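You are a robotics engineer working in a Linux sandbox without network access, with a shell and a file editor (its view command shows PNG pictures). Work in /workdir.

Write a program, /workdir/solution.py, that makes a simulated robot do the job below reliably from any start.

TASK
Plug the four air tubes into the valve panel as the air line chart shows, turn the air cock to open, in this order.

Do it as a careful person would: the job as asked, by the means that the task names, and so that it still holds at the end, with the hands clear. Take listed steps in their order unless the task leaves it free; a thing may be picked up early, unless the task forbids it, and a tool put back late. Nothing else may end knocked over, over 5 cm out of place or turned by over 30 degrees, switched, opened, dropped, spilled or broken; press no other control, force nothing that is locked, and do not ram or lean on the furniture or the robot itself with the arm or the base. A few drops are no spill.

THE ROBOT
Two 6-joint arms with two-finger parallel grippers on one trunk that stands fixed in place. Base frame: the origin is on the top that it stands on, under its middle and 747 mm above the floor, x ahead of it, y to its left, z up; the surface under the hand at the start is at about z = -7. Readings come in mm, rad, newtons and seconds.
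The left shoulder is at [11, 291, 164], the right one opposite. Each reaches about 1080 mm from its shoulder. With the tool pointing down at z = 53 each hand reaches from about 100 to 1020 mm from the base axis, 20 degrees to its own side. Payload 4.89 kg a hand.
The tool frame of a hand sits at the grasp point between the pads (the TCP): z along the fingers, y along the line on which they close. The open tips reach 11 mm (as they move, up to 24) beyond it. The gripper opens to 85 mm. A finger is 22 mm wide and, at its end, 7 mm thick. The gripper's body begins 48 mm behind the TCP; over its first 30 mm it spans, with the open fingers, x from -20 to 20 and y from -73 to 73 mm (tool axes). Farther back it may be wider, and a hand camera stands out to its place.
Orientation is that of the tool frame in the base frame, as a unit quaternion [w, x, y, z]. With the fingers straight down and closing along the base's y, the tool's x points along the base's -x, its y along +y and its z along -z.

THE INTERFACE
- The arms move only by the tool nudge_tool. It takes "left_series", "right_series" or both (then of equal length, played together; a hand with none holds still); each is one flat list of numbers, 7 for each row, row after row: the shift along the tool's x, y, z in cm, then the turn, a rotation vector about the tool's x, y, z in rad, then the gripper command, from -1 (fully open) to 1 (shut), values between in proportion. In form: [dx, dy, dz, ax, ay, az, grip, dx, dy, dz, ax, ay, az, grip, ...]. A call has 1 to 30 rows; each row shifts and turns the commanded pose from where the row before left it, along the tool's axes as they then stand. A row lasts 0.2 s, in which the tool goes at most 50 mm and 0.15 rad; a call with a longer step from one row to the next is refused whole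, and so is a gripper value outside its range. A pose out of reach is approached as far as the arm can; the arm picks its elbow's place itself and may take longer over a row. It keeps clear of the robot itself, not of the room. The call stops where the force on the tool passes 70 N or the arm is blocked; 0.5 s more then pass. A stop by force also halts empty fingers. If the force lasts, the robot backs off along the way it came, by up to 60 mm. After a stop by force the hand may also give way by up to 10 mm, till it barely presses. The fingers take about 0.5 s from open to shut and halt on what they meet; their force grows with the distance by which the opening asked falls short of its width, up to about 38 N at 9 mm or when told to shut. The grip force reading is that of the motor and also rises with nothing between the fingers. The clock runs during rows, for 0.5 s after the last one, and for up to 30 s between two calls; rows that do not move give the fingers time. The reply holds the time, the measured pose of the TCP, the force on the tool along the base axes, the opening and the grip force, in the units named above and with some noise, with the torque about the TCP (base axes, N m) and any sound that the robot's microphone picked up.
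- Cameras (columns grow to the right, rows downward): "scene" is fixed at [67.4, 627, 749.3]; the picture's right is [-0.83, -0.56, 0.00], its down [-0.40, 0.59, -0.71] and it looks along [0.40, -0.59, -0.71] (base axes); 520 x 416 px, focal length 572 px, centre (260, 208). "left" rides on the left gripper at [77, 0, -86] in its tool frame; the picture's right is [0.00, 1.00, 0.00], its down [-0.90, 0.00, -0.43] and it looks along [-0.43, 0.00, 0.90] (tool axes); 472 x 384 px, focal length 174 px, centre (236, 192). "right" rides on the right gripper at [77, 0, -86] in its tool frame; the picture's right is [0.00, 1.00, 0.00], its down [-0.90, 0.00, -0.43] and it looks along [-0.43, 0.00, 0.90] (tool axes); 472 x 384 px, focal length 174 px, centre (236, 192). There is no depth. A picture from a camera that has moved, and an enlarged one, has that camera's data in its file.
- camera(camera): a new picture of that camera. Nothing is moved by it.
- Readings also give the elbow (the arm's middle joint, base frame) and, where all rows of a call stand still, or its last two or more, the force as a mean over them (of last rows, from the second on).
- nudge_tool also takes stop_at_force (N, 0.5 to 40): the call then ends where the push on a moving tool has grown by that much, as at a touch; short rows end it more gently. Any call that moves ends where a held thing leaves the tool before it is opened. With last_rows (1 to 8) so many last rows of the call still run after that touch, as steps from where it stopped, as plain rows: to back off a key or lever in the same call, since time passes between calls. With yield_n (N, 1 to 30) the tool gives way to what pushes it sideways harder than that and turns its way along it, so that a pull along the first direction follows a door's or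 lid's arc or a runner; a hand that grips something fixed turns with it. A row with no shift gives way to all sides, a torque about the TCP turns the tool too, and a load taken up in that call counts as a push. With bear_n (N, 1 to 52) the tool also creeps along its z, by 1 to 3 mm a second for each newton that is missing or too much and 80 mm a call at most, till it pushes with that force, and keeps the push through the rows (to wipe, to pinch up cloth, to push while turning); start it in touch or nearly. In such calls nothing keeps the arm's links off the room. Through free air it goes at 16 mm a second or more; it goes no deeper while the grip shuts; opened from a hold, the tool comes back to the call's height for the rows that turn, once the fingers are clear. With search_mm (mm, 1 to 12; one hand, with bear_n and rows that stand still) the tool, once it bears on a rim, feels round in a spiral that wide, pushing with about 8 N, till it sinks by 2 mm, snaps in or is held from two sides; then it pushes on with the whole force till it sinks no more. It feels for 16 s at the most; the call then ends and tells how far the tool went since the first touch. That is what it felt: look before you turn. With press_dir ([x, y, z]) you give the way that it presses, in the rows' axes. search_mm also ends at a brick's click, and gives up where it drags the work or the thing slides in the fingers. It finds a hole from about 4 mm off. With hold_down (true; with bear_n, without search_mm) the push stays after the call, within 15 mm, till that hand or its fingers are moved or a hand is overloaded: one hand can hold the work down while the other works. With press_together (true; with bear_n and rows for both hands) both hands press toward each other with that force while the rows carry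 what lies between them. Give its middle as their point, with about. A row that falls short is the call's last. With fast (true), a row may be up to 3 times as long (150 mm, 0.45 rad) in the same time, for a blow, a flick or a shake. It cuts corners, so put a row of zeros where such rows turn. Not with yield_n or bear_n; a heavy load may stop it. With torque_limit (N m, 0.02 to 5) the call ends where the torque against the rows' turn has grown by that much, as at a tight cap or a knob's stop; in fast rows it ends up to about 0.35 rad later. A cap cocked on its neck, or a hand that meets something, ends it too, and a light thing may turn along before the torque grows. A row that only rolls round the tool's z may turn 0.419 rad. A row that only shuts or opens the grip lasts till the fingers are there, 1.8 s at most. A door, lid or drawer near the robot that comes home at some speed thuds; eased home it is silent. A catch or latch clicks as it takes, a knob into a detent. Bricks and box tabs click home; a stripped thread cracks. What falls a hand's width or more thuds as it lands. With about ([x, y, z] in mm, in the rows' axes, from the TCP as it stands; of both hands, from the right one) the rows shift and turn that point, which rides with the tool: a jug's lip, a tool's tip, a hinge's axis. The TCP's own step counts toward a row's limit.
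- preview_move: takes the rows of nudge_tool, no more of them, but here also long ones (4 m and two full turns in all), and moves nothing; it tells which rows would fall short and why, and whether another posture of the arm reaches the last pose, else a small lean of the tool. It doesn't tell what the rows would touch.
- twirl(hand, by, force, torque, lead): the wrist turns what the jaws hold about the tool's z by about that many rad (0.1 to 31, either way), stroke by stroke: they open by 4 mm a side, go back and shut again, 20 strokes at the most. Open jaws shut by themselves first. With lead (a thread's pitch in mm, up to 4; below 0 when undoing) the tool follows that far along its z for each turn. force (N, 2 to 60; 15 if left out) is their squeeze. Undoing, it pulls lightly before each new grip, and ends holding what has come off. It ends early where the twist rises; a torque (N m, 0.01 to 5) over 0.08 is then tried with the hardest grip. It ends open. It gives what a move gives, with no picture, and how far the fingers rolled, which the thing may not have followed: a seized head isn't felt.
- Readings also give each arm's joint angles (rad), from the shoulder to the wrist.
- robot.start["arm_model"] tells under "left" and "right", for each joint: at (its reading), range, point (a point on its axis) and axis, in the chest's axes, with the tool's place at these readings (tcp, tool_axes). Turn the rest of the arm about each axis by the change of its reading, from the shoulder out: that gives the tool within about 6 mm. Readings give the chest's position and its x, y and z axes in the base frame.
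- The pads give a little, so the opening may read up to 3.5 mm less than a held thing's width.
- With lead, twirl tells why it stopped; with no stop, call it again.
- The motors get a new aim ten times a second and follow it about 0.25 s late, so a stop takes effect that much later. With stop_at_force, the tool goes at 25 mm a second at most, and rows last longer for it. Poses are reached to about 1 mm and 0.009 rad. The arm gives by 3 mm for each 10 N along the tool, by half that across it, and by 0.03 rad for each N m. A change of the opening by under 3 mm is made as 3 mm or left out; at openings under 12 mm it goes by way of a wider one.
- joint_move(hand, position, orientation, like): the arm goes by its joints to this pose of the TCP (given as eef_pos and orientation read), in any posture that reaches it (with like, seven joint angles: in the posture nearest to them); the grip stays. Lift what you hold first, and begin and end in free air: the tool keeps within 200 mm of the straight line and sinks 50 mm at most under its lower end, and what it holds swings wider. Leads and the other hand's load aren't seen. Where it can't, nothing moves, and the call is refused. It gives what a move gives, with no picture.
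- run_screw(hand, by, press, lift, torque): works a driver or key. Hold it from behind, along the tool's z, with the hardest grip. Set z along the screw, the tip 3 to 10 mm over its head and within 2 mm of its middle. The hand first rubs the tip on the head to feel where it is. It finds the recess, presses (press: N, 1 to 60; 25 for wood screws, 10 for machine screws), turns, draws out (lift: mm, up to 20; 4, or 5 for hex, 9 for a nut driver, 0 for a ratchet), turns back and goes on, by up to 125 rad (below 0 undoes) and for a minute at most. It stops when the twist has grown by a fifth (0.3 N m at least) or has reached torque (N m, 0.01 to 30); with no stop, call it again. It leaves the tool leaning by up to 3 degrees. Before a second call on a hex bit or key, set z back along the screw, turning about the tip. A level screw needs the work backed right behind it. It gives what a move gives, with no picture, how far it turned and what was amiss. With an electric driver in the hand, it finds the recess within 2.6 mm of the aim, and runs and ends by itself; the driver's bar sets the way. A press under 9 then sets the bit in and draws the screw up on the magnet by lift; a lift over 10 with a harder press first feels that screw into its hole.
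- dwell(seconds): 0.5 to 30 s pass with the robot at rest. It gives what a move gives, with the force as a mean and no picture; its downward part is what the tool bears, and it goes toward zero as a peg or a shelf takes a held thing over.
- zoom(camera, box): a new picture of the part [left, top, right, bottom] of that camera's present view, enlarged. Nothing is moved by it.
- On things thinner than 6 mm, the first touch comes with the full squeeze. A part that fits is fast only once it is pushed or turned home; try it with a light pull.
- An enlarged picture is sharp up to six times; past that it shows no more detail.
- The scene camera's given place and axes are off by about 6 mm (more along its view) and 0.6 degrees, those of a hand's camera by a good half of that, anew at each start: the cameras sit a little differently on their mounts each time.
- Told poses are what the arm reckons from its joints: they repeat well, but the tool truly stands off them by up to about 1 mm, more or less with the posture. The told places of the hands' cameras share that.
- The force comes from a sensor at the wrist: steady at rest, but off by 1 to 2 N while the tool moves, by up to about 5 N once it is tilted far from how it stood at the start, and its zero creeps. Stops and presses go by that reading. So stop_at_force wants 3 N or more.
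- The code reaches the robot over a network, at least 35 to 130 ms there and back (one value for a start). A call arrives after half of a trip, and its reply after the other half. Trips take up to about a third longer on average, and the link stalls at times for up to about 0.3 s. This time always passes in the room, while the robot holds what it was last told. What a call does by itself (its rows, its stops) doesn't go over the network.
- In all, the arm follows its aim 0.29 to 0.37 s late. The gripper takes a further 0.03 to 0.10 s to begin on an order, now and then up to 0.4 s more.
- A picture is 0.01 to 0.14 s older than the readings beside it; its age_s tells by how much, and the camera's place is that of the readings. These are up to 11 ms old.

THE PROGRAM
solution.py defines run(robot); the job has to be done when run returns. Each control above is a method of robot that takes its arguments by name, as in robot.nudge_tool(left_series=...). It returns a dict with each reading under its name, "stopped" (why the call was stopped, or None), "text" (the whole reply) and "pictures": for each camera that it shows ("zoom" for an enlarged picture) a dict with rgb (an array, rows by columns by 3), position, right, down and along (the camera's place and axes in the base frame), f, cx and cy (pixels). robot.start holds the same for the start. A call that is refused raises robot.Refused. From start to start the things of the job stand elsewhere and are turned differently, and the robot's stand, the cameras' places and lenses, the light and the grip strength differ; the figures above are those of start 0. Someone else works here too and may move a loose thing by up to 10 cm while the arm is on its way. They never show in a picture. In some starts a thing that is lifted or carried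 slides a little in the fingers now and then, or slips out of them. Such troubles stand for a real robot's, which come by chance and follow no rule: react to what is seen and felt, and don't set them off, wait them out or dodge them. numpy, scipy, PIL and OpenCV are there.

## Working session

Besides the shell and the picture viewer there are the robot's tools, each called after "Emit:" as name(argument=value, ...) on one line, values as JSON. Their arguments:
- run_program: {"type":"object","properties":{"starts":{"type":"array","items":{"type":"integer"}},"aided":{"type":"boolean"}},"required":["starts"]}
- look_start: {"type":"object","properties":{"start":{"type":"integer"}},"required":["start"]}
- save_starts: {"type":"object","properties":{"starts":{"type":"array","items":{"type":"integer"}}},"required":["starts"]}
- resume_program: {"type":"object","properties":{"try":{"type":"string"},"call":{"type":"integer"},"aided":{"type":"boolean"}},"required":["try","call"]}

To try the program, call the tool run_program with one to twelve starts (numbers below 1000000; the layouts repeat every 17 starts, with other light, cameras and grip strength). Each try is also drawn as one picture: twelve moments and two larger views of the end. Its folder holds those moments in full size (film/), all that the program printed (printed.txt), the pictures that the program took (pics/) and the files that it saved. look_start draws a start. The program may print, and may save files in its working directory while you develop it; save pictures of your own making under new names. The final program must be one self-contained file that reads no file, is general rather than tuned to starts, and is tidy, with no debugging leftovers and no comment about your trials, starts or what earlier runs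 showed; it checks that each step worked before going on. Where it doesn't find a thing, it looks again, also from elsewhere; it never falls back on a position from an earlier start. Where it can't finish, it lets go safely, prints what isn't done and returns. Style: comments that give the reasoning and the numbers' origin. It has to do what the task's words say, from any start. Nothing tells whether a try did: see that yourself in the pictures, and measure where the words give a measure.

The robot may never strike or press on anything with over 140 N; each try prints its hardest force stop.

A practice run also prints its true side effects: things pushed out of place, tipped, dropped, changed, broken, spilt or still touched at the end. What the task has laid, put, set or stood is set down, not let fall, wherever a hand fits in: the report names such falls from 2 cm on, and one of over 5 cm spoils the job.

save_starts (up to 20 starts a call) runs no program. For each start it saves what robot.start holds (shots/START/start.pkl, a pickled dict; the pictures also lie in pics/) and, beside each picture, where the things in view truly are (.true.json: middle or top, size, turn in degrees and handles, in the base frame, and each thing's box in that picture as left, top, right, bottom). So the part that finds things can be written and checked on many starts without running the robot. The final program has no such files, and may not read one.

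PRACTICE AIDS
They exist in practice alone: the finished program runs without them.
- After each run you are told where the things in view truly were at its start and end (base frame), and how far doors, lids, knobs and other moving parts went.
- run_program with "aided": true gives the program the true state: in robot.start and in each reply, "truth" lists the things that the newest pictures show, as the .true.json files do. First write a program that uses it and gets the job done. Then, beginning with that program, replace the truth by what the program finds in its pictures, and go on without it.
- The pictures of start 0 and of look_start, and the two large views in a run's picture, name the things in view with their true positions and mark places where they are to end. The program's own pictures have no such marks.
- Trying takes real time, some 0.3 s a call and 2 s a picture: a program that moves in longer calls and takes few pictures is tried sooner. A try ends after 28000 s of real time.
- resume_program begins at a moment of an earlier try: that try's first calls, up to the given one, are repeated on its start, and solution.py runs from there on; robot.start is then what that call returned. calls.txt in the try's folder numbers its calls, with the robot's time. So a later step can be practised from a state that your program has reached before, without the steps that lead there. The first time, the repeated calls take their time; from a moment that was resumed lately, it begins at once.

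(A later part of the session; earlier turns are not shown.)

```bash
cd /workdir && cat src/p1_body.py src/p2_room.py
```

```text
"""Plug the four air tubes into the valve panel as the chart shows, then open the air cock.

The plugs lie flat and the ports face up.  So each plug is gripped with the fingers
at 45 degrees to its axis: the hand leans 45 degrees one way to pick it up and 45
degrees the other way to push it in, and never has to lie level near the table.
One arm works at a time, the other waits at its side.

Lengths are in mm, angles in degrees, forces in N, unless a name or comment says otherwise.
"""
import itertools
from collections import namedtuple

import cv2
import numpy as np
from scipy import ndimage
from scipy.optimize import least_squares
from scipy.spatial import cKDTree
from scipy.spatial.distance import cdist
from scipy.spatial.transform import Rotation

UP = np.array([0.0, 0.0, 1.0])


class Setback(Exception):
    """A step did not work; the caller looks again and has another go."""


# --------------------------------------------------------------------------- geometry

# p: the TCP; R: the tool's axes as columns.  Both may be stacks of many poses.
Pose = namedtuple("Pose", "p R")
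FINGERS_DOWN = np.diag([-1.0, 1.0, -1.0])


def unit(v):
    v = np.asarray(v, float)
    return v / np.linalg.norm(v, axis=-1, keepdims=True)


def wrap(angle):
    return (angle + 180.0) % 360.0 - 180.0


def bearing(v):
    return np.degrees(np.arctan2(v[..., 1], v[..., 0]))


def level(angle):
    """The level unit vector with this bearing."""
    a = np.radians(angle)
    return np.stack([np.cos(a), np.sin(a), np.zeros_like(a)], -1)


def turn(axis, angle):
    return Rotation.from_rotvec(unit(axis) * np.radians(angle)).as_matrix()


def attitude(yaw, pitch=0.0, roll=0.0):
    """Tool axes.  At yaw 0 the camera is on the robot's side of the hand; a positive
    pitch swings the fingers to the camera's side, which puts the camera on top."""
    angles = np.stack(np.broadcast_arrays(yaw, roll, pitch), -1)
    return Rotation.from_euler("ZXY", angles, degrees=True).as_matrix() @ FINGERS_DOWN


def shifted(pose, offset):
    return Pose(pose.p + offset, pose.R)


def stacked(poses):
    return Pose(np.array([q.p for q in poses]), np.array([q.R for q in poses]))


def box_distance(points, low, high):
    """Signed distance from points to an axis-parallel box."""
    d = np.maximum(low - points, points - high)
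    return np.linalg.norm(np.maximum(d, 0), axis=-1) + np.minimum(d.max(-1), 0)


def segment_distance(points, a, b):
    t = np.clip(((points - a) * (b - a)).sum(-1) / ((b - a) ** 2).sum(-1), 0, 1)
    return np.linalg.norm(points - a - t[..., None] * (b - a), axis=-1)


# --------------------------------------------------------------------------- the arm

# Link lengths and offsets, as robot.start["arm_model"] gives them.
UPPER_ARM, FOREARM, WRIST_ASIDE, WRIST_LINK, WRIST_TO_TCP = 425.0, 392.0, 134.0, 100.0, 242.0
CAMERA_AT = np.array([77.0, 0.0, -86.0])
CAMERA_AXES = np.array([[0, 1, 0], [-0.9028, 0, -0.43], [-0.43, 0, 0.9028]])  # right, down, along
FULL_GAP = 85.0
PAD_HALF_WIDTH, PAD_THICKNESS = 11.0, 7.0


def tip_reach(gap):
    """How far the fingertips stand beyond the TCP: 24 shut, 11 open, on an arc between."""
    return 24.0 - 13.0 * (gap / FULL_GAP) ** 3


def hand_balls(gap):
    """Balls (x, y, z, radius; tool frame) that cover the gripper and its camera."""
    tip, half = tip_reach(gap), gap / 2
    balls = [(0, 0, -72, 36), (0, 0, -100, 41), (0, 0, -130, 42), (77, 0, -86, 26), (52, 0, -104, 22)]
    for s in (-1, 1):
        balls += [(x, s * (half + 3.5), tip - z, 4) for x in (-7, 0, 7) for z in (4, 12)]
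        balls += [(0, s * (half + 6), tip - 24, 12), (0, s * (half + 11), tip - 42, 14),
                  (0, s * (0.7 * half + 24), tip - 62, 18), (0, s * (0.3 * half + 40), -62, 20)]
    return np.array(balls, float)


class Arm:
    """Kinematics of one arm in its usual posture (elbow up), for stacks of poses."""

    ELBOW, WRIST, HAND = 7, 14, 22

    def __init__(self, name, start):
        self.name = name
        self.side = 1.0 if name == "left" else -1.0
        model = start["arm_model"][name]
        self.base = np.array(start["chest position"]) + model["point"][0]
        self.limits = np.delete(np.degrees(model["range"]), 2, axis=0)  # the third joint is a dummy

    def solve(self, pose):
        """Joint angles (nan out of reach) and the joints' places."""
        x, z = pose.R[..., 0], pose.R[..., 2]
        wrist = pose.p - WRIST_TO_TCP * z
        out = wrist - self.base
        with np.errstate(invalid="ignore"):
            heading = bearing(out) + self.side * np.degrees(
                np.arcsin(WRIST_ASIDE / np.hypot(out[..., 0], out[..., 1])))
            ahead, across = level(heading), level(heading + 90)
            link = unit(np.cross(z, across))
            knuckle = wrist - WRIST_LINK * link
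            r, h = ((knuckle - self.base) * ahead).sum(-1), knuckle[..., 2] - self.base[2]
            bend = np.arccos((r * r + h * h - UPPER_ARM ** 2 - FOREARM ** 2) / (2 * UPPER_ARM * FOREARM))
        lift = np.arctan2(r, h) - np.arctan2(FOREARM * np.sin(bend), UPPER_ARM + FOREARM * np.cos(bend))
        joints = np.degrees(np.stack([
            -self.side * np.radians(heading), lift, bend,
            lift + bend - np.arctan2(-link[..., 2], (link * ahead).sum(-1)),
            np.arccos(np.clip(-self.side * (z * across).sum(-1), -1, 1)),
            self.side * np.arctan2((np.cross(link, x) * z).sum(-1), -(link * x).sum(-1))], -1))
        inward = -self.side * across
        elbow = self.base + UPPER_ARM * (np.sin(lift)[..., None] * ahead + np.cos(lift)[..., None] * UP)
        places = dict(shoulder=self.base + 138 * inward, upper_end=elbow + 138 * inward, elbow=elbow,
                      fore_end=knuckle - WRIST_ASIDE * inward, knuckle=knuckle, wrist=wrist,
                      inward=inward, link=link, z=z, heading=heading)
        return joints, places

    def slack(self, joints):
        """Degrees to the nearest joint limit; negative beyond it or out of reach."""
        room = np.minimum(joints - self.limits[:, 0], self.limits[:, 1] - joints).min(-1)
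        return np.nan_to_num(room, nan=-90.0)

    def balls(self, pose, gap):
        """Joint angles, the joints' places, and the centres and radii of balls that cover
        the arm from the shoulder out; ELBOW, WRIST and HAND are the first balls of these parts."""
        joints, at = self.solve(pose)
        links = [(at["shoulder"] + t / 6 * (at["upper_end"] - at["shoulder"]), 58 if t else 80) for t in range(7)]
        links += [(at["elbow"] + t * (at["fore_end"] - at["elbow"]), 50) for t in np.linspace(0, 0.85, 7)]
        links += [(at["fore_end"] + d * at["inward"], 48) for d in (-12, 55)]
        links += [(at["knuckle"] + d * at[way], 45) for d, way in ((12, "inward"), (-18, "link"), (50, "link"))]
        links += [(at["wrist"] + d * at["z"], 45) for d in (-20, 30, 75)]
        hand = hand_balls(gap)
        centres = np.concatenate([np.stack([centre for centre, _ in links], -2),
                                  pose.p[..., None, :] + hand[:, :3] @ np.swapaxes(pose.R, -1, -2)], -2)
        return joints, at, centres, np.concatenate([[radius for _, radius in links], hand[:, 3]])

    def angles(self, pose):
        """Yaw, pitch and roll, the yaw unwrapped so that the last joint never crosses its stop."""
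        yaw, roll, pitch = Rotation.from_matrix(pose.R @ FINGERS_DOWN).as_euler("ZXY", degrees=True).T
        joints, at = self.solve(pose)
        near = np.nan_to_num(self.side * joints[..., 5] + at["heading"])
        return np.array([near + wrap(yaw - near), pitch, roll])

    def between(self, a, b, step=40.0, twist=7.5):
        """Poses from a (left out) to b, straight in place and angles, one for each row."""
        start, end = self.angles(a), self.angles(b)
        change, roll = end - start, np.radians(max(abs(start[2]), abs(end[2])))
        # In a rolled hand, yaw and pitch partly add up.
        turned = np.sqrt(change @ change + 2 * abs(change[0] * change[1]) * np.sin(roll))
        n = max(np.linalg.norm(b.p - a.p) / step, turned / twist, 1)
        t = np.linspace(0, 1, int(np.ceil(n)) + 1)[1:, None]
        return Pose(a.p + t * (b.p - a.p), attitude(*(start + t * (end - start)).T))


# --------------------------------------------------------------------------- the room

class Panel:
    """The valve panel.  Its own frame: x toward the chart, y along the row toward port A,
    z up, origin amid the mouths of ports 1 to 4.  The sizes were measured in close
    pictures of a panel with a port pitch of 35.4; `scale` fits them to the one at hand."""

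    PORTS = {"A": (11.8, 190.2), "B": (11.8, 116.2), "1": (0, 53.1), "2": (0, 17.7),
             "3": (0, -17.7), "4": (0, -53.1), "C": (11.8, -116.2), "D": (11.8, -190.2)}
    MOUTH_HEIGHT = 51.8     # of all ports, over the table
    RING_RADIUS = 4.6       # the bright rim of a port's bore
    COCK = (45.5, -276.1, -7.0)     # where the lever meets its axis
    LEVER = (17.0, 62.0)    # the red sleeve, from the axis
    PLATE = ((-44, -331, -60), (68, 254, -46))
    BLOCK = ((-15, -75, -50), (57, 75, -19))
    CYLINDERS = (((-3, 101, -50), (28, 200, -18)), ((-3, -200, -50), (28, -101, -18)))
    FITTINGS = (((30, -65, -20), (55, 65, -3)),         # solenoids
                ((4, 200, -38), (20, 230, -22)), ((4, -230, -38), (20, -200, -22)))     # rods
    SUPPLY = (((41, -260, -40), (51, -75, -28)),        # pipe
              ((34, -298, -50), (57, -254, -3)), ((-20, -282, -11), (46, -270, -3)))    # cock, lever

    def __init__(self, origin, yaw, scale=1.0, port_shifts=np.zeros((8, 2))):
        self.origin, self.yaw, self.scale = np.array(origin, float), yaw, scale
        self.axes = turn(UP, yaw)
        self.ports = {name: self.place((*(at + shift), 0))
                      for (name, at), shift in zip(self.PORTS.items(), port_shifts)}

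    def place(self, local):
        return self.origin + self.scale * np.asarray(local, float) @ self.axes.T

    def local(self, points):
        return (points - self.origin) @ self.axes / self.scale

    def solids(self, boxes, margin):
        return [self.place(list(itertools.product(*zip(np.subtract(low, margin), np.add(high, margin)))))
                for low, high in boxes]

    def distance(self, points, plate=True):
        q = self.local(points)
        boxes = [self.PLATE] * plate + [self.BLOCK, *self.CYLINDERS, *self.FITTINGS, *self.SUPPLY]
        boxes += [((x - 8, y - 8, -20), (x + 8, y + 8, 0)) for x, y in self.PORTS.values()]
        return self.scale * np.min([box_distance(q, *np.array(b, float)) for b in boxes], 0)


class Chart:
    """The chart, a board that leans back on a foot.  Its own frame: x into it, y to the left along
    its face, z up, origin on the table amid its front edge; sizes are parts of its width."""

    HEIGHT, RIDGE = 0.632, 0.365

    def __init__(self, origin, yaw, width):
        self.origin, self.yaw, self.width = np.array(origin, float), yaw, width
        self.axes = turn(UP, yaw)
        self.marks = {}     # colour: points of its patch in the legend

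    def on_face(self, left, up):
        """The point of the face this far left of its middle and this far up it (0 to 1)."""
        left, up = np.broadcast_arrays(left, up)
        return self.origin + self.width * np.stack([self.RIDGE * up, left, self.HEIGHT * up], -1) @ self.axes.T

    def outward(self, side):
        """The level way out past its left (1) or right (-1) edge."""
        return side * self.axes[:, 1]

    def distance(self, points):
        q = (points - self.origin) @ self.axes
        face = q @ unit([-self.HEIGHT, 0, self.RIDGE])
        d = np.stack([np.maximum(face, -q[..., 0]), np.abs(q[..., 1]) - self.width / 2,
                      q[..., 2] - self.HEIGHT * self.width], -1)
        return np.linalg.norm(np.maximum(d, 0), axis=-1) + np.minimum(d.max(-1), 0)


class Room:
    """What the arms must keep clear of, as far as it is known yet."""

    def __init__(self):
        self.table = -5.0       # the robot stands on it, on plates of about this height
        self.walls = []
        self.panel = None
        self.chart = None
        self.seated = {}        # port name: colour of the plug in it
        self.popped = False     # whether a plug was heard to come out since they were last looked at

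    def fixed_distance(self, points):
        """To the trunk (post, head and mast), the walls, the next work place and the chart."""
        distances = [segment_distance(points, np.zeros(3), 170 * UP) - 50,
                     np.linalg.norm(points - [35, 0, 130], axis=-1) - 35,
                     segment_distance(points, 170 * UP, np.array([-330.0, 0, 900])) - 32]
        # The walls stand some 20 mm behind the line at which the bench hides them.
        distances += [far + 10 - points @ outward for outward, far in self.walls]
        if self.panel:
            distances.append(box_distance(self.panel.local(points), np.array([60.0, 580, -99]), np.array([900.0, 2000, 250])))
        # Until it is found, the chart is somewhere beyond the tubes, and lower than the hands start.
        distances.append(self.chart.distance(points) if self.chart else
                         box_distance(points, np.array([340.0, -900, -50]), np.array([1200.0, 900, 290])))
        return np.min(distances, 0)

    def floor(self, point):
        """The height of what fingers meet beside a plug at this point: the table, or the panel's plate."""
        low, high = np.array(Panel.PLATE, float)
        on_plate = box_distance(self.panel.local(point)[:2], low[:2], high[:2]) < 22
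        return self.panel.place(high)[2] if on_plate else self.table

    def low_distance(self, points):
        """To the table and the panel."""
        d = points[..., 2] - self.table
        return d if self.panel is None else np.minimum(d, self.panel.distance(points))

    def arch_distance(self, points):
        """To the space in which the tubes that are plugged in may stand."""
        if not self.seated:
            return np.full(points.shape[:-1], np.inf)
        along = [Panel.PORTS[name][1] for name in self.seated]
        return box_distance(self.panel.local(points), np.array([-45, min(along) - 5, -50]),
                            np.array([15, max(along) + 5, 130]))


# --------------------------------------------------------------------------- pictures

class Picture:
    """A picture with its camera, whose mount can be corrected afterwards."""

    def __init__(self, data, hand):
        self.rgb, self.f, self.hand, self.gap = data["rgb"], data["f"], hand, hand.gap
        self.centre = np.array([data["cx"], data["cy"]]) - 0.5  # cx and cy count from a pixel's edge
        self.told_at = np.array(data["position"], float)
        self.told_axes = np.array([data["right"], data["down"], data["along"]], float)
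        R = self.told_axes.T @ CAMERA_AXES
        self.tool = Pose(self.told_at - R @ CAMERA_AT, R)
        self.remount(hand.mount)

    def remount(self, mount):
        """mount: the camera's shift (mm) and turn (degrees) on the hand, in the tool's axes."""
        self.at = self.told_at + self.tool.R @ mount[:3]
        self.axes = Rotation.from_rotvec(self.tool.R @ np.radians(mount[3:])).apply(self.told_axes)
        return self

    def project(self, points):
        q = (points - self.at) @ self.axes.T
        return self.centre + self.f * q[..., :2] / np.maximum(q[..., 2:], 1.0)

    def ray(self, pixels):
        q = (np.asarray(pixels, float) - self.centre) / self.f
        return unit(np.concatenate([q, np.ones_like(q[..., :1])], -1) @ self.axes)

    def on_level(self, pixels, z):
        ray = self.ray(pixels)
        return self.at + ray * (z - self.at[2]) / ray[..., 2:]

    def sample(self, image, points, outside=0.0):
        """The image's values where these points appear."""
        uv = self.project(points).astype(np.float32)
        rows = uv if uv.ndim == 3 else uv.reshape(1, -1, 2)
        values = cv2.remap(image, rows, None, cv2.INTER_LINEAR, borderMode=cv2.BORDER_CONSTANT,
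                           borderValue=(outside,) * 4)
        return values.reshape(uv.shape[:-1] + image.shape[2:])

    def shade(self, solids):
        """True where any of these convex solids, each given by its corners, appears."""
        mask = np.zeros(self.rgb.shape[:2], np.uint8)
        for corners in solids:
            uv = np.clip(self.project(np.array(corners, float)), -3e4, 3e4)
            cv2.fillConvexPoly(mask, cv2.convexHull(np.round(uv).astype(np.int32)), 1)
        return mask > 0

    def unhidden(self):
        """True where the hand's own fingers and body are not in the way."""
        tip, half = tip_reach(self.gap), self.gap / 2
        parts = [[(x, y, z) for x in (-22, 22) for y in (-45, 45) for z in (-47, -75)]]
        for s in (-1, 1):
            parts.append([(x, s * y, z) for x in (-12, 12) for y, z in
                          ((half - 1, tip + 1), (half + 9, tip + 1), (half - 1, tip - 45), (half + 18, tip - 45))])
            parts.append([(x, s * y, z) for x in (-20, 20) for y, z in
                          ((half, tip - 40), (half + 30, tip - 36), (0.3 * half, -70), (78, -70))])
        return ~self.shade(self.tool.p + np.array(corners, float) @ self.tool.R.T for corners in parts)


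def level_grid(centre, half_x, half_y, step, axes=np.eye(3)):
    """Points of a level rectangle, rows along the first axis and columns along the second."""
    x, y = np.meshgrid(np.arange(-half_x, half_x + step / 2, step),
                       np.arange(-half_y, half_y + step / 2, step), indexing="ij")
    return centre + x[..., None] * axes[:, 0] + y[..., None] * axes[:, 1]


# --------------------------------------------------------------------------- moving a hand

LEASH = 345.0   # a tube is about 360 long between its plugs; a held end stays this near the other


class Hand(Arm):
    """One arm with its gripper and camera."""

    def __init__(self, name, robot, readings, room):
        super().__init__(name, robot.start)
        self.robot, self.readings, self.room = robot, readings, room
        self.gap = FULL_GAP         # the opening asked for
        self.mount = np.zeros(6)
        self.other = None
        self.leash = None           # while it holds a tube's second end: the port with the first
        # It waits at its own side, high enough for the other hand to work beneath it.
        self.rest = Pose(np.array([400.0, self.side * 380, 530]), attitude(0))
        self.station = self.rest    # where it is while the other hand works

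    def read(self, what):
        return np.array(self.readings[f"{self.name}_{what}"], float)

    @property
    def pose(self):
        w, x, y, z = self.read("orientation")
        return Pose(self.read("eef_pos"), Rotation.from_quat([x, y, z, w]).as_matrix())

    @property
    def opening(self):
        return float(self.read("opening"))

    def clearance(self, pose, gap=None, working=False):
        """Room to spare (mm) at each pose, beyond a safe margin; negative where it won't do.
        A working hand may go among the tubes and put its fingertips to the table or the panel."""
        room, other = self.room, self.other
        joints, at, points, radii = self.balls(pose, max(self.opening, self.gap) if gap is None else gap)
        index = np.arange(len(radii))
        margin = np.where(index < self.HAND, 12.0, 3.0 if working else 20.0)
        low_margin = np.where(working & (radii < 15), -np.inf, margin)
        spare = np.minimum(room.fixed_distance(points) - margin, room.low_distance(points) - low_margin)
        # A joint that gets under an arch would pull its plug out.  The shoulder has no choice.
        arch_margin = np.select([index < self.ELBOW, np.tile(not working, len(index)), index < self.HAND, radii > 21],
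                                [-np.inf, 25, 5, -15], -np.inf)
        spare = np.minimum(spare, room.arch_distance(points) - arch_margin)
        # The arm's own links, as thick as the robot's controller takes them to be.
        shoulder, upper_end, elbow, fore_end = (
            at[k][..., None, :] for k in ("shoulder", "upper_end", "elbow", "fore_end"))
        for first, a, b, radius in ((self.WRIST, shoulder, upper_end, 82), (self.WRIST, shoulder, self.base, 90),
                                    (self.HAND, elbow, fore_end, 62),
                                    *((self.WRIST, arm.base * [1, 1, 0], arm.base, 85) for arm in (self, other))):
            spare[..., first:] = np.minimum(spare[..., first:], segment_distance(points[..., first:, :], a, b) - radius)
        _, _, centres, sizes = other.balls(other.station, FULL_GAP)
        apart = cdist(points.reshape(-1, 3), centres[sizes > 10]) - sizes[sizes > 10]
        spare = np.minimum(spare, apart.min(1).reshape(spare.shape) - 28)
        spare = np.nan_to_num((spare - radii).min(-1), nan=-300)
        if self.leash is not None:
            spare = np.minimum(spare, LEASH - np.linalg.norm(pose.p - self.leash, axis=-1))
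        # A degree of room in a joint is counted as 3 mm, and 4 degrees are kept in hand.
        return np.minimum(spare, 3 * (self.slack(joints) - 4))

    def routes(self, start, goal):
        """Those of some simple ways (straight, or by a few high points) that are clear, the shortest
        first.  Ways that may brush the standing tubes come last."""
        def raised(pose, z, angles=None):
            R = pose.R if angles is None else attitude(*angles)
            return Pose(np.array([*pose.p[:2], max(z, pose.p[2])]), R)

        def length(way):
            return sum(len(self.between(a, b).p) for a, b in zip([start] + way, way))

        def clear(a, b, working):
            poses = self.between(a, b, 20, 6)
            # Near its ends a way may be as tight as the ends themselves are.
            return np.all(self.clearance(poses, working=working) >= np.min([
                np.minimum(8 * working, tight - 2 + 0.15 * np.linalg.norm(poses.p - p, axis=-1))
                for p, tight in zip(ends.p, tightness[working])], 0))

        ends = stacked([start, goal])
        tightness = {working: self.clearance(ends, working=working) for working in (False, True)}
        yaws = self.angles(start)[0], self.angles(goal)[0]
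        ways = [[]]
        for z in (140, 240, 340, 420):
            if z > ends.p[:, 2].min():
                ways += [[raised(start, z)], [raised(goal, z)], [raised(start, z), raised(goal, z)]]
            ways.append([raised(start, z, (yaws[0], 0, 0)), raised(goal, z, (yaws[1], 0, 0))])
            for x, y in ((330, 0), (380, 250 * self.side), (420, -100 * self.side)):
                hub = Pose(np.array([x, y, z], float), attitude(np.mean(yaws)))
                ways += [[hub], [raised(start, z), hub, raised(goal, z)]]
        brushing = []
        for way in sorted((w + [goal] for w in ways), key=length):
            if all(clear(a, b, True) for a, b in zip([start] + way, way)):
                if all(clear(a, b, False) for a, b in zip([start] + way, way)):
                    yield way
                else:
                    brushing.append(way)
        yield from sorted(brushing, key=lambda way: -len(way))

    def rows(self, goals, step, twist):
        """Rows of a shift (mm) and a turn (rad) in the tool's axes that lead straight through these poses."""
        rows, now = [], self.pose
        for goal in goals:
            for p, R in zip(*self.between(now, goal, step, twist)):
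                rows.append([*((p - now.p) @ now.R), *Rotation.from_matrix(now.R.T @ R).as_rotvec()])
                now = Pose(p, R)
        return rows

    def series(self, rows):
        grip = np.clip(1 - 2 * self.gap / FULL_GAP, -1, 1)
        return {f"{self.name}_series": [float(v) for row in rows for v in (*np.divide(row[:3], 10), *row[3:], grip)]}

    def send(self, rows, **options):
        """Play these rows, 30 to a call; gives the last reply."""
        for i in range(0, len(rows), 30):
            reply = self.robot.nudge_tool(**self.series(rows[i:i + 30]), **options)
            self.readings.update(reply)
            self.room.popped |= "pop" in str(reply.get("heard"))
            if reply["stopped"] or "out of reach" in reply["text"]:
                break
        return reply

    def move(self, *goals, step=40.0, twist=7.5, **options):
        """Go straight through these poses; step and twist are those of a row (0.2 s)."""
        return self.send(self.rows(goals, step, twist), **options)

    def in_reach(self, *goals):
        """Whether the robot itself would go through these poses.  A preview takes 30 rows, but long ones."""
        coarse = (self.rows(goals, 40 * k, 7.5 * k) for k in (1, 1.5, 2, 3, 5, 100))
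        rows = next(rows for rows in coarse if len(rows) <= 30)
        return "fall short" not in self.robot.preview_move(**self.series(rows))["text"]

    def off_by(self, goal):
        """How far the tool is from a pose, a degree counted as a millimetre."""
        now = self.pose
        return max(np.linalg.norm(goal.p - now.p), np.degrees(Rotation.from_matrix(now.R.T @ goal.R).magnitude()))

    def reach(self, *goals, within=3.0, **options):
        """Move, and make sure that the hand has arrived.  If it is stopped, it backs off the way it came."""
        way = [self.pose, *goals]
        reply = self.move(*goals, **options)
        free = not reply["stopped"] and np.linalg.norm(self.read("force")) < 12
        if free and within < self.off_by(goals[-1]) < 25:
            reply = self.move(goals[-1], step=10)
        if "blocked" in (reply["stopped"] or ""):
            trail = way[:1] + [Pose(*pose) for a, b in zip(way, goals) for pose in zip(*self.between(a, b))]
            self.move(trail[max(0, np.argmin([self.off_by(pose) for pose in trail]) - 2)], step=20)
        if reply["stopped"] or self.off_by(goals[-1]) > max(within, 3.0):
            raise Setback(f"the {self.name} hand did not arrive: {reply['stopped'] or 'it fell short'}")

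    def way_to(self, goal, *onward):
        """A clear way to the goal, and from there straight through any further poses; or None."""
        ways = (way + list(onward) for way in itertools.islice(self.routes(self.pose, goal), 5))
        return next((way for way in ways if self.in_reach(*way)), None)

    def travel(self, goal, *onward, **options):
        way = self.way_to(goal, *onward)
        if way is None:
            raise Setback(f"no clear way for the {self.name} hand")
        self.reach(*way, **options)

    def set_gap(self, gap):
        self.gap = gap
        return self.send([[0] * 6])

    def choose_rest(self):
        """As far out as the walls allow.  The shoulder turns with the arm, and must not stand over the ports."""
        rests = stacked([Pose(np.array([x, self.side * y, 530]), attitude(0))
                         for x, y in np.linspace((400, 380), (480, 180), 11)])
        spare = self.clearance(rests) - 5
        if self.room.panel:
            _, at = self.solve(rests)
            row = (self.room.panel.place((6, y, 0)) * [1, 1, 0] for y in (-210, 210))
            housing = (at["shoulder"] + np.multiply.outer([-40, 30], at["inward"])) * [1, 1, 0]
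            spare = np.minimum(spare, segment_distance(housing, *row).min(0) - 90)
        best = np.argmax(np.minimum(spare, 0))
        self.rest = self.station = Pose(rests.p[best], rests.R[best])

    def park(self):
        if self.off_by(self.rest) > 10:
            self.travel(self.rest, within=10)

    def snap(self, target=None, half=None):
        """A picture: all of the view, or as much as shows `half` mm above and below the target."""
        if target is None:
            return Picture(self.robot.camera(camera=self.name)["pictures"][self.name], self)
        lens, pose = self.robot.start["pictures"][self.name], self.pose
        q = CAMERA_AXES @ ((target - pose.p) @ pose.R - CAMERA_AT - self.mount[:3])
        size = np.array(lens["rgb"].shape[1::-1])
        reach = size / 2 * np.clip(lens["f"] * half / q[2] / (size[1] / 2), 1 / 6, 0.9)
        middle = np.clip([lens["cx"], lens["cy"]] + lens["f"] * q[:2] / q[2], reach, size - reach)
        box = [int(round(v)) for v in (*(middle - reach), *(middle + reach))]
        return Picture(self.robot.zoom(camera=self.name, box=box)["pictures"]["zoom"], self)

    @staticmethod
    def eye_pose(eye, target, yaw, inward):
        """The pose with the camera at `eye` that has the target `inward` degrees from the tool's z,
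        toward the fingers.  The fingertips are at 31, the picture's upper edge at -22."""
        sight = unit(target - eye)
        top = unit(-level(yaw) + (level(yaw) @ sight) * sight)
        c, s = np.cos(np.radians(inward)), np.sin(np.radians(inward))
        x, z = c * top - s * sight, c * sight + s * top
        R = np.column_stack([x, np.cross(z, x), z])
        return Pose(eye - R @ CAMERA_AT, R)

    def go_to_first(self, poses):
        """Go to the first of these poses that is clear and can be reached; tells whether there was one."""
        poses = list(poses)
        spare = self.clearance(stacked(poses))
        for pose in [q for q, s in zip(poses, spare) if s > 0][:6]:
            way = self.way_to(pose)
            if way:
                self.reach(*way, within=10)
                return True
        return False
```

```bash
cd /workdir && sed -n 245,345p src/p9_job.py; cat src/p8_plan.py
```

```text
        hand = self.hand
        hand.move(goal, step=5, stop_at_force=5)
        hand.leash, self.trail = None, []
        hand.set_gap(PICK_GAP + 4)
        hand.move(shifted(hand.pose, 60 * UP), step=20)

    def shift(self, move):
        """Move the held plug to its better place: just over the table if that way is free."""
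        hand = self.hand
        goal = move.plug.moved(hand.pose, move.place)
        low = hand.between(hand.pose, shifted(goal, 20 * UP), 10)
        if hand.clearance(low, working=True).min() > 0 and self.room.panel.distance(low.p).min() > 10:
            hand.move(shifted(goal, 20 * UP), step=15)
        else:
            self.lift()
            hand.travel(shifted(goal, 50 * UP), step=25)
        self.set_down(goal)

    def push_home(self, held, seat):
        """Feel for the bore and push; tells whether the plug clicked in.  The hand gives
        way about the plug's tip, for about its own TCP the push would cock the plug."""
        hand = self.hand
        # Push fits take up to 45 N, but much less keeps the plug from sliding in the fingers.
        for attempt, push in enumerate((dict(bear_n=32, search_mm=6), dict(bear_n=50), dict(bear_n=52))):
            if attempt == 2 or seat.p[2] - hand.pose.p[2] > Plug.NIPPLE:
                # It has slid or turned in the fingers.  The bore holds it while they grip anew.
                hand.set_gap(PICK_GAP)
                hand.move(shifted(seat, -7 * UP))
                hand.set_gap(0)
                self.check_hold()
            reply = hand.send(STILL * (1 + attempt), press_dir=held.nose.tolist(), about=held.tip.tolist(), **push)
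            off = held.in_room(hand.pose).tip - held.in_room(seat).tip
            note("push", push["bear_n"], reply.get("heard"), reply.get(f"the {hand.name} tool went since the first touch"),
                 round(-off[2], 1), round(off @ unit(seat.R[:, 2] * [-1, -1, 0]), 1), round(off @ seat.R[:, 1], 1), round(hand.off_by(Pose(hand.pose.p, seat.R))), (reply["stopped"] or "")[28:50])
            if "snap" in str(reply.get("heard")):
                return True
            if not 4 < -off[2] < 24 or np.hypot(*off[:2]) > 8:     # still on the rim, or beside it
                break
        return False

    def plug_in(self, move, held):
        hand, port = self.hand, move.port
        self.lift()
        if move.lay is not None:
            self.hoist(held)
            high, low = self.planner.lay(held, port, move.swing, move.lay)
            hand.travel(high, step=30)
            self.trail.append(high)
            hand.reach(low, step=25)
        seat, start = self.planner.seat(held, port, move.swing)
        hand.travel(start, step=25)
        self.check_hold()
        hand.reach(shifted(seat, 20 * UP), shifted(seat, 6 * UP), step=15, within=0.6)
        self.check_hold()
        self.trail += [start, shifted(seat, 20 * UP)]
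        HOVER(hand, held)
        if not self.push_home(held, seat):
            hand.move(Pose(np.array([*hand.pose.p[:2], seat.p[2] + 20]), hand.pose.R), step=4)
            raise Setback(f"the {held.colour} plug did not click into port {port}")
        self.room.seated[port] = held.colour
        hand.leash, self.trail = None, []
        hand.set_gap(FREE_GAP)
        pose = hand.pose
        hand.reach(shifted(pose, -30 * pose.R[:, 2]), start, step=20)

    def unplug(self, port):
        """Pull a tube's first end out again, and lay the tube on the table for a fresh start."""
        move = self.planner.fresh_start(port)
        if move.merit == -np.inf:
            raise Setback(f"no hand has room to empty port {port} again")
        hand, held = self.take_turn(move.hand), move.plug.in_tool(move.grip)
        seat, start = self.planner.seat(held, port, move.swing)
        home = shifted(seat, -Plug.NIPPLE * UP)
        hand.gap = FREE_GAP
        hand.travel(start, shifted(home, -30 * home.R[:, 2]), step=25)
        hand.reach(home, step=5, stop_at_force=8)
        hand.set_gap(0)
        self.check_hold()
        hand.reach(shifted(seat, 20 * UP), step=2)
        if self.room.popped or hand.opening > 11.5:
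            del self.room.seated[port]
        self.room.popped = False
        self.check_hold()
        self.trail = [move.grip, shifted(move.grip, 50 * UP)]
        # High enough for the hanging end to clear the other tubes.
        hand.go_to_first(shifted(start, z * UP) for z in (360, 280, 200))
        self.hoist(held, (480, 420))
        del self.trail[2:]
        self.hoist(held)
        self.let_go()

    def let_go(self):
        """After a setback: take what the hand holds back the way it came, or else straight down, and let go."""
        hand = self.hand
        hand.station = hand.rest
        if hand.gap == 0 and hand.opening > 3 and self.trail:
            try:
                for pose in self.trail[:0:-1]:
                    hand.travel(pose, step=20, within=10)
                self.set_down(self.trail[0])
            except Setback:


# --------------------------------------------------------------------------- choosing the next move

# Bearings in the panel's frame, seen from a port:
SWINGS = np.arange(-65, 66, 10.0)   # of the leaning hand that pushes a plug in
ASIDES = np.array([-75.0, -65, -55, 55, 65, 75])    # from that, of the way a tube is tipped to lay it out
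FALL = 95.0                         # from that too, of the way it then falls: the gripper's body pushes it round
LANDINGS = np.arange(-90, 91, 7.5)  # at which its free end may rest,
SPAN, DROOP = 295.0, 0.6            # this far from the port, and nose down with this slope

# A move takes a plug to a port, or else to a place where it lies better.  Merits are points, 0 at best.
Move = namedtuple("Move", "merit hand plug grip port swing lay place", defaults=[None] * 5)


def comfort(spare):
    """The merit of having this much room to spare."""
    return np.where(spare > 0, np.minimum(spare, 8) - 8, -np.inf)


class Planner:
    """Weighs the ways of taking a plug to a port."""

    def __init__(self, room, hands, wiring):
        self.room, self.hands, self.wiring = room, hands, wiring
        self.sights = []    # the latest of the table
        self.misses = []    # moves that came to nothing
        self.regrets = []   # ports from which a tube's free end fell badly
        self.known = {}     # what has been worked out since those

    def free_ports(self, colour):
        return [port for port in self.wiring[colour] if port not in self.room.seated]

    def anchor(self, colour):
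        """The port that already holds one end of this tube, or None."""
        return next((port for port in self.wiring[colour] if port in self.room.seated), None)

    def begun(self):
        """The colours of the tubes with one end in."""
        return [colour for colour in COLOURS if len(self.free_ports(colour)) == 1]

    def seat(self, held, port, swing):
        """The pose that sets a held plug on the port's mouth, and the one from which it comes.
        The hand is on the chart's side, where no other tube stands in its way."""
        panel = self.room.panel
        seat = held.carried(panel.ports[port], panel.yaw + 180 + swing)
        return seat, shifted(seat, 30 * UP + 80 * level(panel.yaw + swing))

    def lay(self, held, port, swing, lay):
        """Two poses near the port, the plug tipped toward the lay.  In the first the tube hangs clear
        of the table (it reaches 260 down and 170 aside); on the way down to the second its free end
        is laid out.  The hand is already turned to its swing, for turning it later would sweep the tube round."""
        panel = self.room.panel
        swing, lay = np.broadcast_arrays(swing, lay)
        R = turn(level(panel.yaw + lay + 90), 32) @ self.seat(held, port, swing)[0].R
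        at = (panel.ports[port] + 110 * level(panel.yaw + lay)) * [1, 1, 0] - R @ held.tip
        return [Pose(at + (self.room.table + z) * UP, R) for z in (310, 110)]

    def landed(self, colour, port, landing):
        """The free end at rest.  The tube sags toward the panel, so the nose points more ahead."""
        panel = self.room.panel
        at = (panel.ports[port] + SPAN * level(panel.yaw + landing)) * [1, 1, 0]
        return Plug(colour, at + (self.room.table + 14) * UP, unit(level(panel.yaw + 0.7 * landing) - DROOP * UP))

    def at_port(self, hand, held, port):
        """The merit and the hand's yaw for each of SWINGS."""
        key = hand.name, port, round(held.nose[2], 2)
            seats, starts = self.seat(held, port, SWINGS)
            spare = np.min([hand.clearance(q, FREE_GAP, True)
                            for q in (shifted(seats, -15 * UP), shifted(seats, 20 * UP), starts)], 0)
            self.known[key] = comfort(spare), hand.angles(seats)[0]
        merit, yaws = self.known[key]
        # Much of a swing meets the next plug.
        along = Panel.PORTS[port][1]
        beside = [np.sign(y - along) for _, y in map(Panel.PORTS.get, self.room.seated) if abs(y - along) < 50]
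        return merit - np.where(np.isin(np.sign(SWINGS), beside), 0.8, 0.15) * np.maximum(np.abs(SWINGS) - 35, 0), yaws

    def lay_merits(self, hand, held, port):
        """The merit of each of ASIDES for each of SWINGS."""
        key = "lay", hand.name, port, round(held.nose[2], 2)
            swing, aside = (a.ravel() for a in np.meshgrid(SWINGS, ASIDES, indexing="ij"))
            poses = self.lay(held, port, swing, swing + aside)
            spare = np.min([hand.clearance(q, PICK_GAP, True) for q in poses], 0)
            turns = hand.angles(poses[1])[0] - np.repeat(self.at_port(hand, held, port)[1], len(ASIDES))
            merit = comfort(np.minimum(spare, 90 - np.abs(turns))) - 0.1 * np.abs(np.abs(aside) - 65)
            self.known[key] = merit.reshape(len(SWINGS), len(ASIDES))

    def prospects(self, colour, port):
        """For each of LANDINGS from this port, the merit of finishing the tube from thereabouts."""
        if port not in self.known:
            other, = set(self.wiring[colour]) - {port}
            merits = []
            for landing in LANDINGS:
                plug = self.landed(colour, port, landing)
                room = min(self.room.chart.distance(plug.tip), self.room.panel.distance(plug.centre) - 15)
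                merits.append(max(self.best_move(hand, plug, other, False).merit for hand in self.hands)
                              + min(0, room - 20) - 60 * litter(plug, self.sights))
            # It lands within some 12 degrees of the aim.
            self.known[port] = ndimage.gaussian_filter1d(np.maximum(merits, -50), 1.6, mode="constant", cval=-50)
        return self.known[port] - 12 * self.regrets.count(port)

    def grip_merits(self, hand, plug, grips):
        out = plug.way_out(grips.R)
        spare = np.min([hand.clearance(shifted(grips, d * out), PICK_GAP, True) for d in (0, 30, 60)], 0)
        # The fingertips may touch the plate, but must find room between the things on it.
        _, _, centres, radii = hand.balls(grips, PICK_GAP)
        between = (self.room.panel.distance(centres, plate=False) - radii)[:, hand.HAND:].min(1)
        return comfort(np.minimum(spare, between + 2)) - np.sqrt(np.arange(len(spare)))

    def best_move(self, hand, plug, port, first_end):
        """The best way for this hand to take this plug to this port."""
        grips, raised = plug.grips(self.room.floor(plug.centre))
        grip_merits = self.grip_merits(hand, plug, grips) + comfort(5 * (3.5 - raised))
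        best = Move(-np.inf, hand, plug)
        ahead = self.prospects(plug.colour, port) if first_end else None
        for grip, merit, yaw in zip(map(Pose, *grips), grip_merits, hand.angles(grips)[0]):
            if merit <= best.merit:
                continue
            held = plug.in_tool(grip)
            swing_merits, yaws = self.at_port(hand, held, port)
            if first_end:
                landings = SWINGS[:, None] + FALL * np.sign(ASIDES)
                merits = self.lay_merits(hand, held, port) + np.interp(landings, LANDINGS, ahead, -np.inf, -np.inf)
            else:
                # Turning the long way round would wind the tube about the fingers,
                # and leaning toward its other port would put the hand under its arch.
                turns = np.abs(yaws[:, None] - yaw)
                outward = SWINGS[:, None] * (1 if port == self.wiring[plug.colour][0] else -1)
                merits = (comfort(np.minimum(175 - turns, outward + 30))
                          - 0.3 * np.maximum(turns - 110, 0) - 0.05 * np.abs(outward - 20))
            merits = merit + swing_merits[:, None] + merits
            i, j = np.unravel_index(merits.argmax(), merits.shape)
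            if merits[i, j] > best.merit:
                lay = SWINGS[i] + ASIDES[j] if first_end else None
                best = Move(merits[i, j], hand, plug, grip, port, SWINGS[i], lay)
        return best

    def plug_ins(self, plug):
        """The best move of each hand to each of this plug's free ports."""
        ports, crowded = self.free_ports(plug.colour), 30 * crowding(plug, self.sights).sum()
        moves = [self.best_move(hand, plug, port, len(ports) == 2) for hand in self.hands for port in ports]
        return [move._replace(merit=move.merit - crowded) for move in moves]

    def best_shift(self, hand, plug, place):
        """The best way for this hand to move this plug to a place.  Any grip will do for that."""
        (p, R), _ = plug.grips(self.room.floor(plug.centre), (15, 0, 30, -15, 45, -30))
        grips = Pose(np.concatenate([p, p]), np.concatenate([R, R * [-1, -1, 1]]))
        goals = plug.moved(grips, place)
        merits = (self.grip_merits(hand, plug, grips)
                  + comfort(np.min([hand.clearance(shifted(goals, z * UP), PICK_GAP, True) for z in (5, 60)], 0))
                  + comfort(185 - np.abs(hand.angles(goals)[0] - hand.angles(grips)[0])))
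        best = merits.argmax()
        return Move(merits[best], hand, plug, Pose(grips.p[best], grips.R[best]), place=place)

    def shifts(self, plug):
        """Moves that bring an awkward plug round its tube's port, or else aside."""
        anchor = self.anchor(plug.colour)
        if anchor:
            places = zip((self.landed(plug.colour, anchor, b) for b in LANDINGS), self.prospects(plug.colour, anchor))
        else:
            foot, way = np.array([*plug.centre[:2], self.room.table + Plug.RADIUS]), bearing(plug.nose)
            places = [Plug(plug.colour, foot + 250 * (level(way + a) - level(way)), level(way + a))
                      for a in (-50, -30, -15, 15, 30, 50)]
            places = [(place, max(move.merit for move in self.plug_ins(place))) for place in places]
        cost, moves = 22 + 15 * crowding(plug, self.sights).sum(), []
        for (place, merit), hand in itertools.product(places, self.hands):
            distance = np.linalg.norm(place.centre - plug.centre)
            if merit > -30 and distance > 50:
                move = self.best_shift(hand, plug, place)
                moves.append(move._replace(merit=move.merit + merit - cost - 0.02 * distance))
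        return moves

    def fresh_start(self, port):
        """A move from a free place, well away from the arches, to this port: to be played backward."""
        panel = self.room.panel
        places = [Plug(self.room.seated[port], panel.place((x, 200 * side, Plug.RADIUS - Panel.MOUTH_HEIGHT)),
                       level(panel.yaw + 90 * side)) for x in (140, 180, 220) for side in (-1, 1)]
        self.regrets.append(port)
        return max((self.best_move(hand, place, port, False) for hand in self.hands for place in places),
                   key=lambda move: move.merit - 60 * litter(move.plug, self.sights) + 0.15 * panel.local(move.plug.centre)[0])

    def again(self, move, plug):
        """The same move for the plug as it has been seen from close by."""
        if move.place:
            return self.best_shift(move.hand, plug, move.place)
        return self.best_move(move.hand, plug, move.port, move.lay is not None)

    def doubt(self, move):
        """Points against a move that is like one that has failed."""
        return sum((35 if miss.hand is move.hand else 20) * (1 if bool(miss.port) == bool(move.port) else 0.3)
                   for miss in self.misses if np.linalg.norm(miss.plug.centre - move.plug.centre) < 12)

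    def in_the_open(self, plug):
        """False for a plug up on the valves or among the arches: fingers would find no room there."""
        hemmed = min(self.room.panel.distance(plug.centre, plate=False), self.room.arch_distance(plug.centre)) < 20
        return plug.centre[2] < self.room.table + 28 or not hemmed

    def next_move(self, plugs, sights):
        """The best way to go on, or None."""
        self.sights, self.known = sights, {}
        loose = {colour for colour in COLOURS if not self.anchor(colour)}
        # A loose tube that lies on top would be carried along.
        order = {colour: -45 * len(loose & set().union(*(s.lying_across(colour) for s in sights)))
                 for colour in COLOURS}
        best = (-np.inf, None)
        for plug in filter(self.in_the_open, plugs):
            moves = self.plug_ins(plug)
            if max(move.merit - self.doubt(move) for move in moves) < -22:
                moves += self.shifts(plug)
            for move in moves:
                merit = move.merit - self.doubt(move) + order[plug.colour]
                best = max(best, (merit, move), key=lambda option: option[0])
        return best[1]
```

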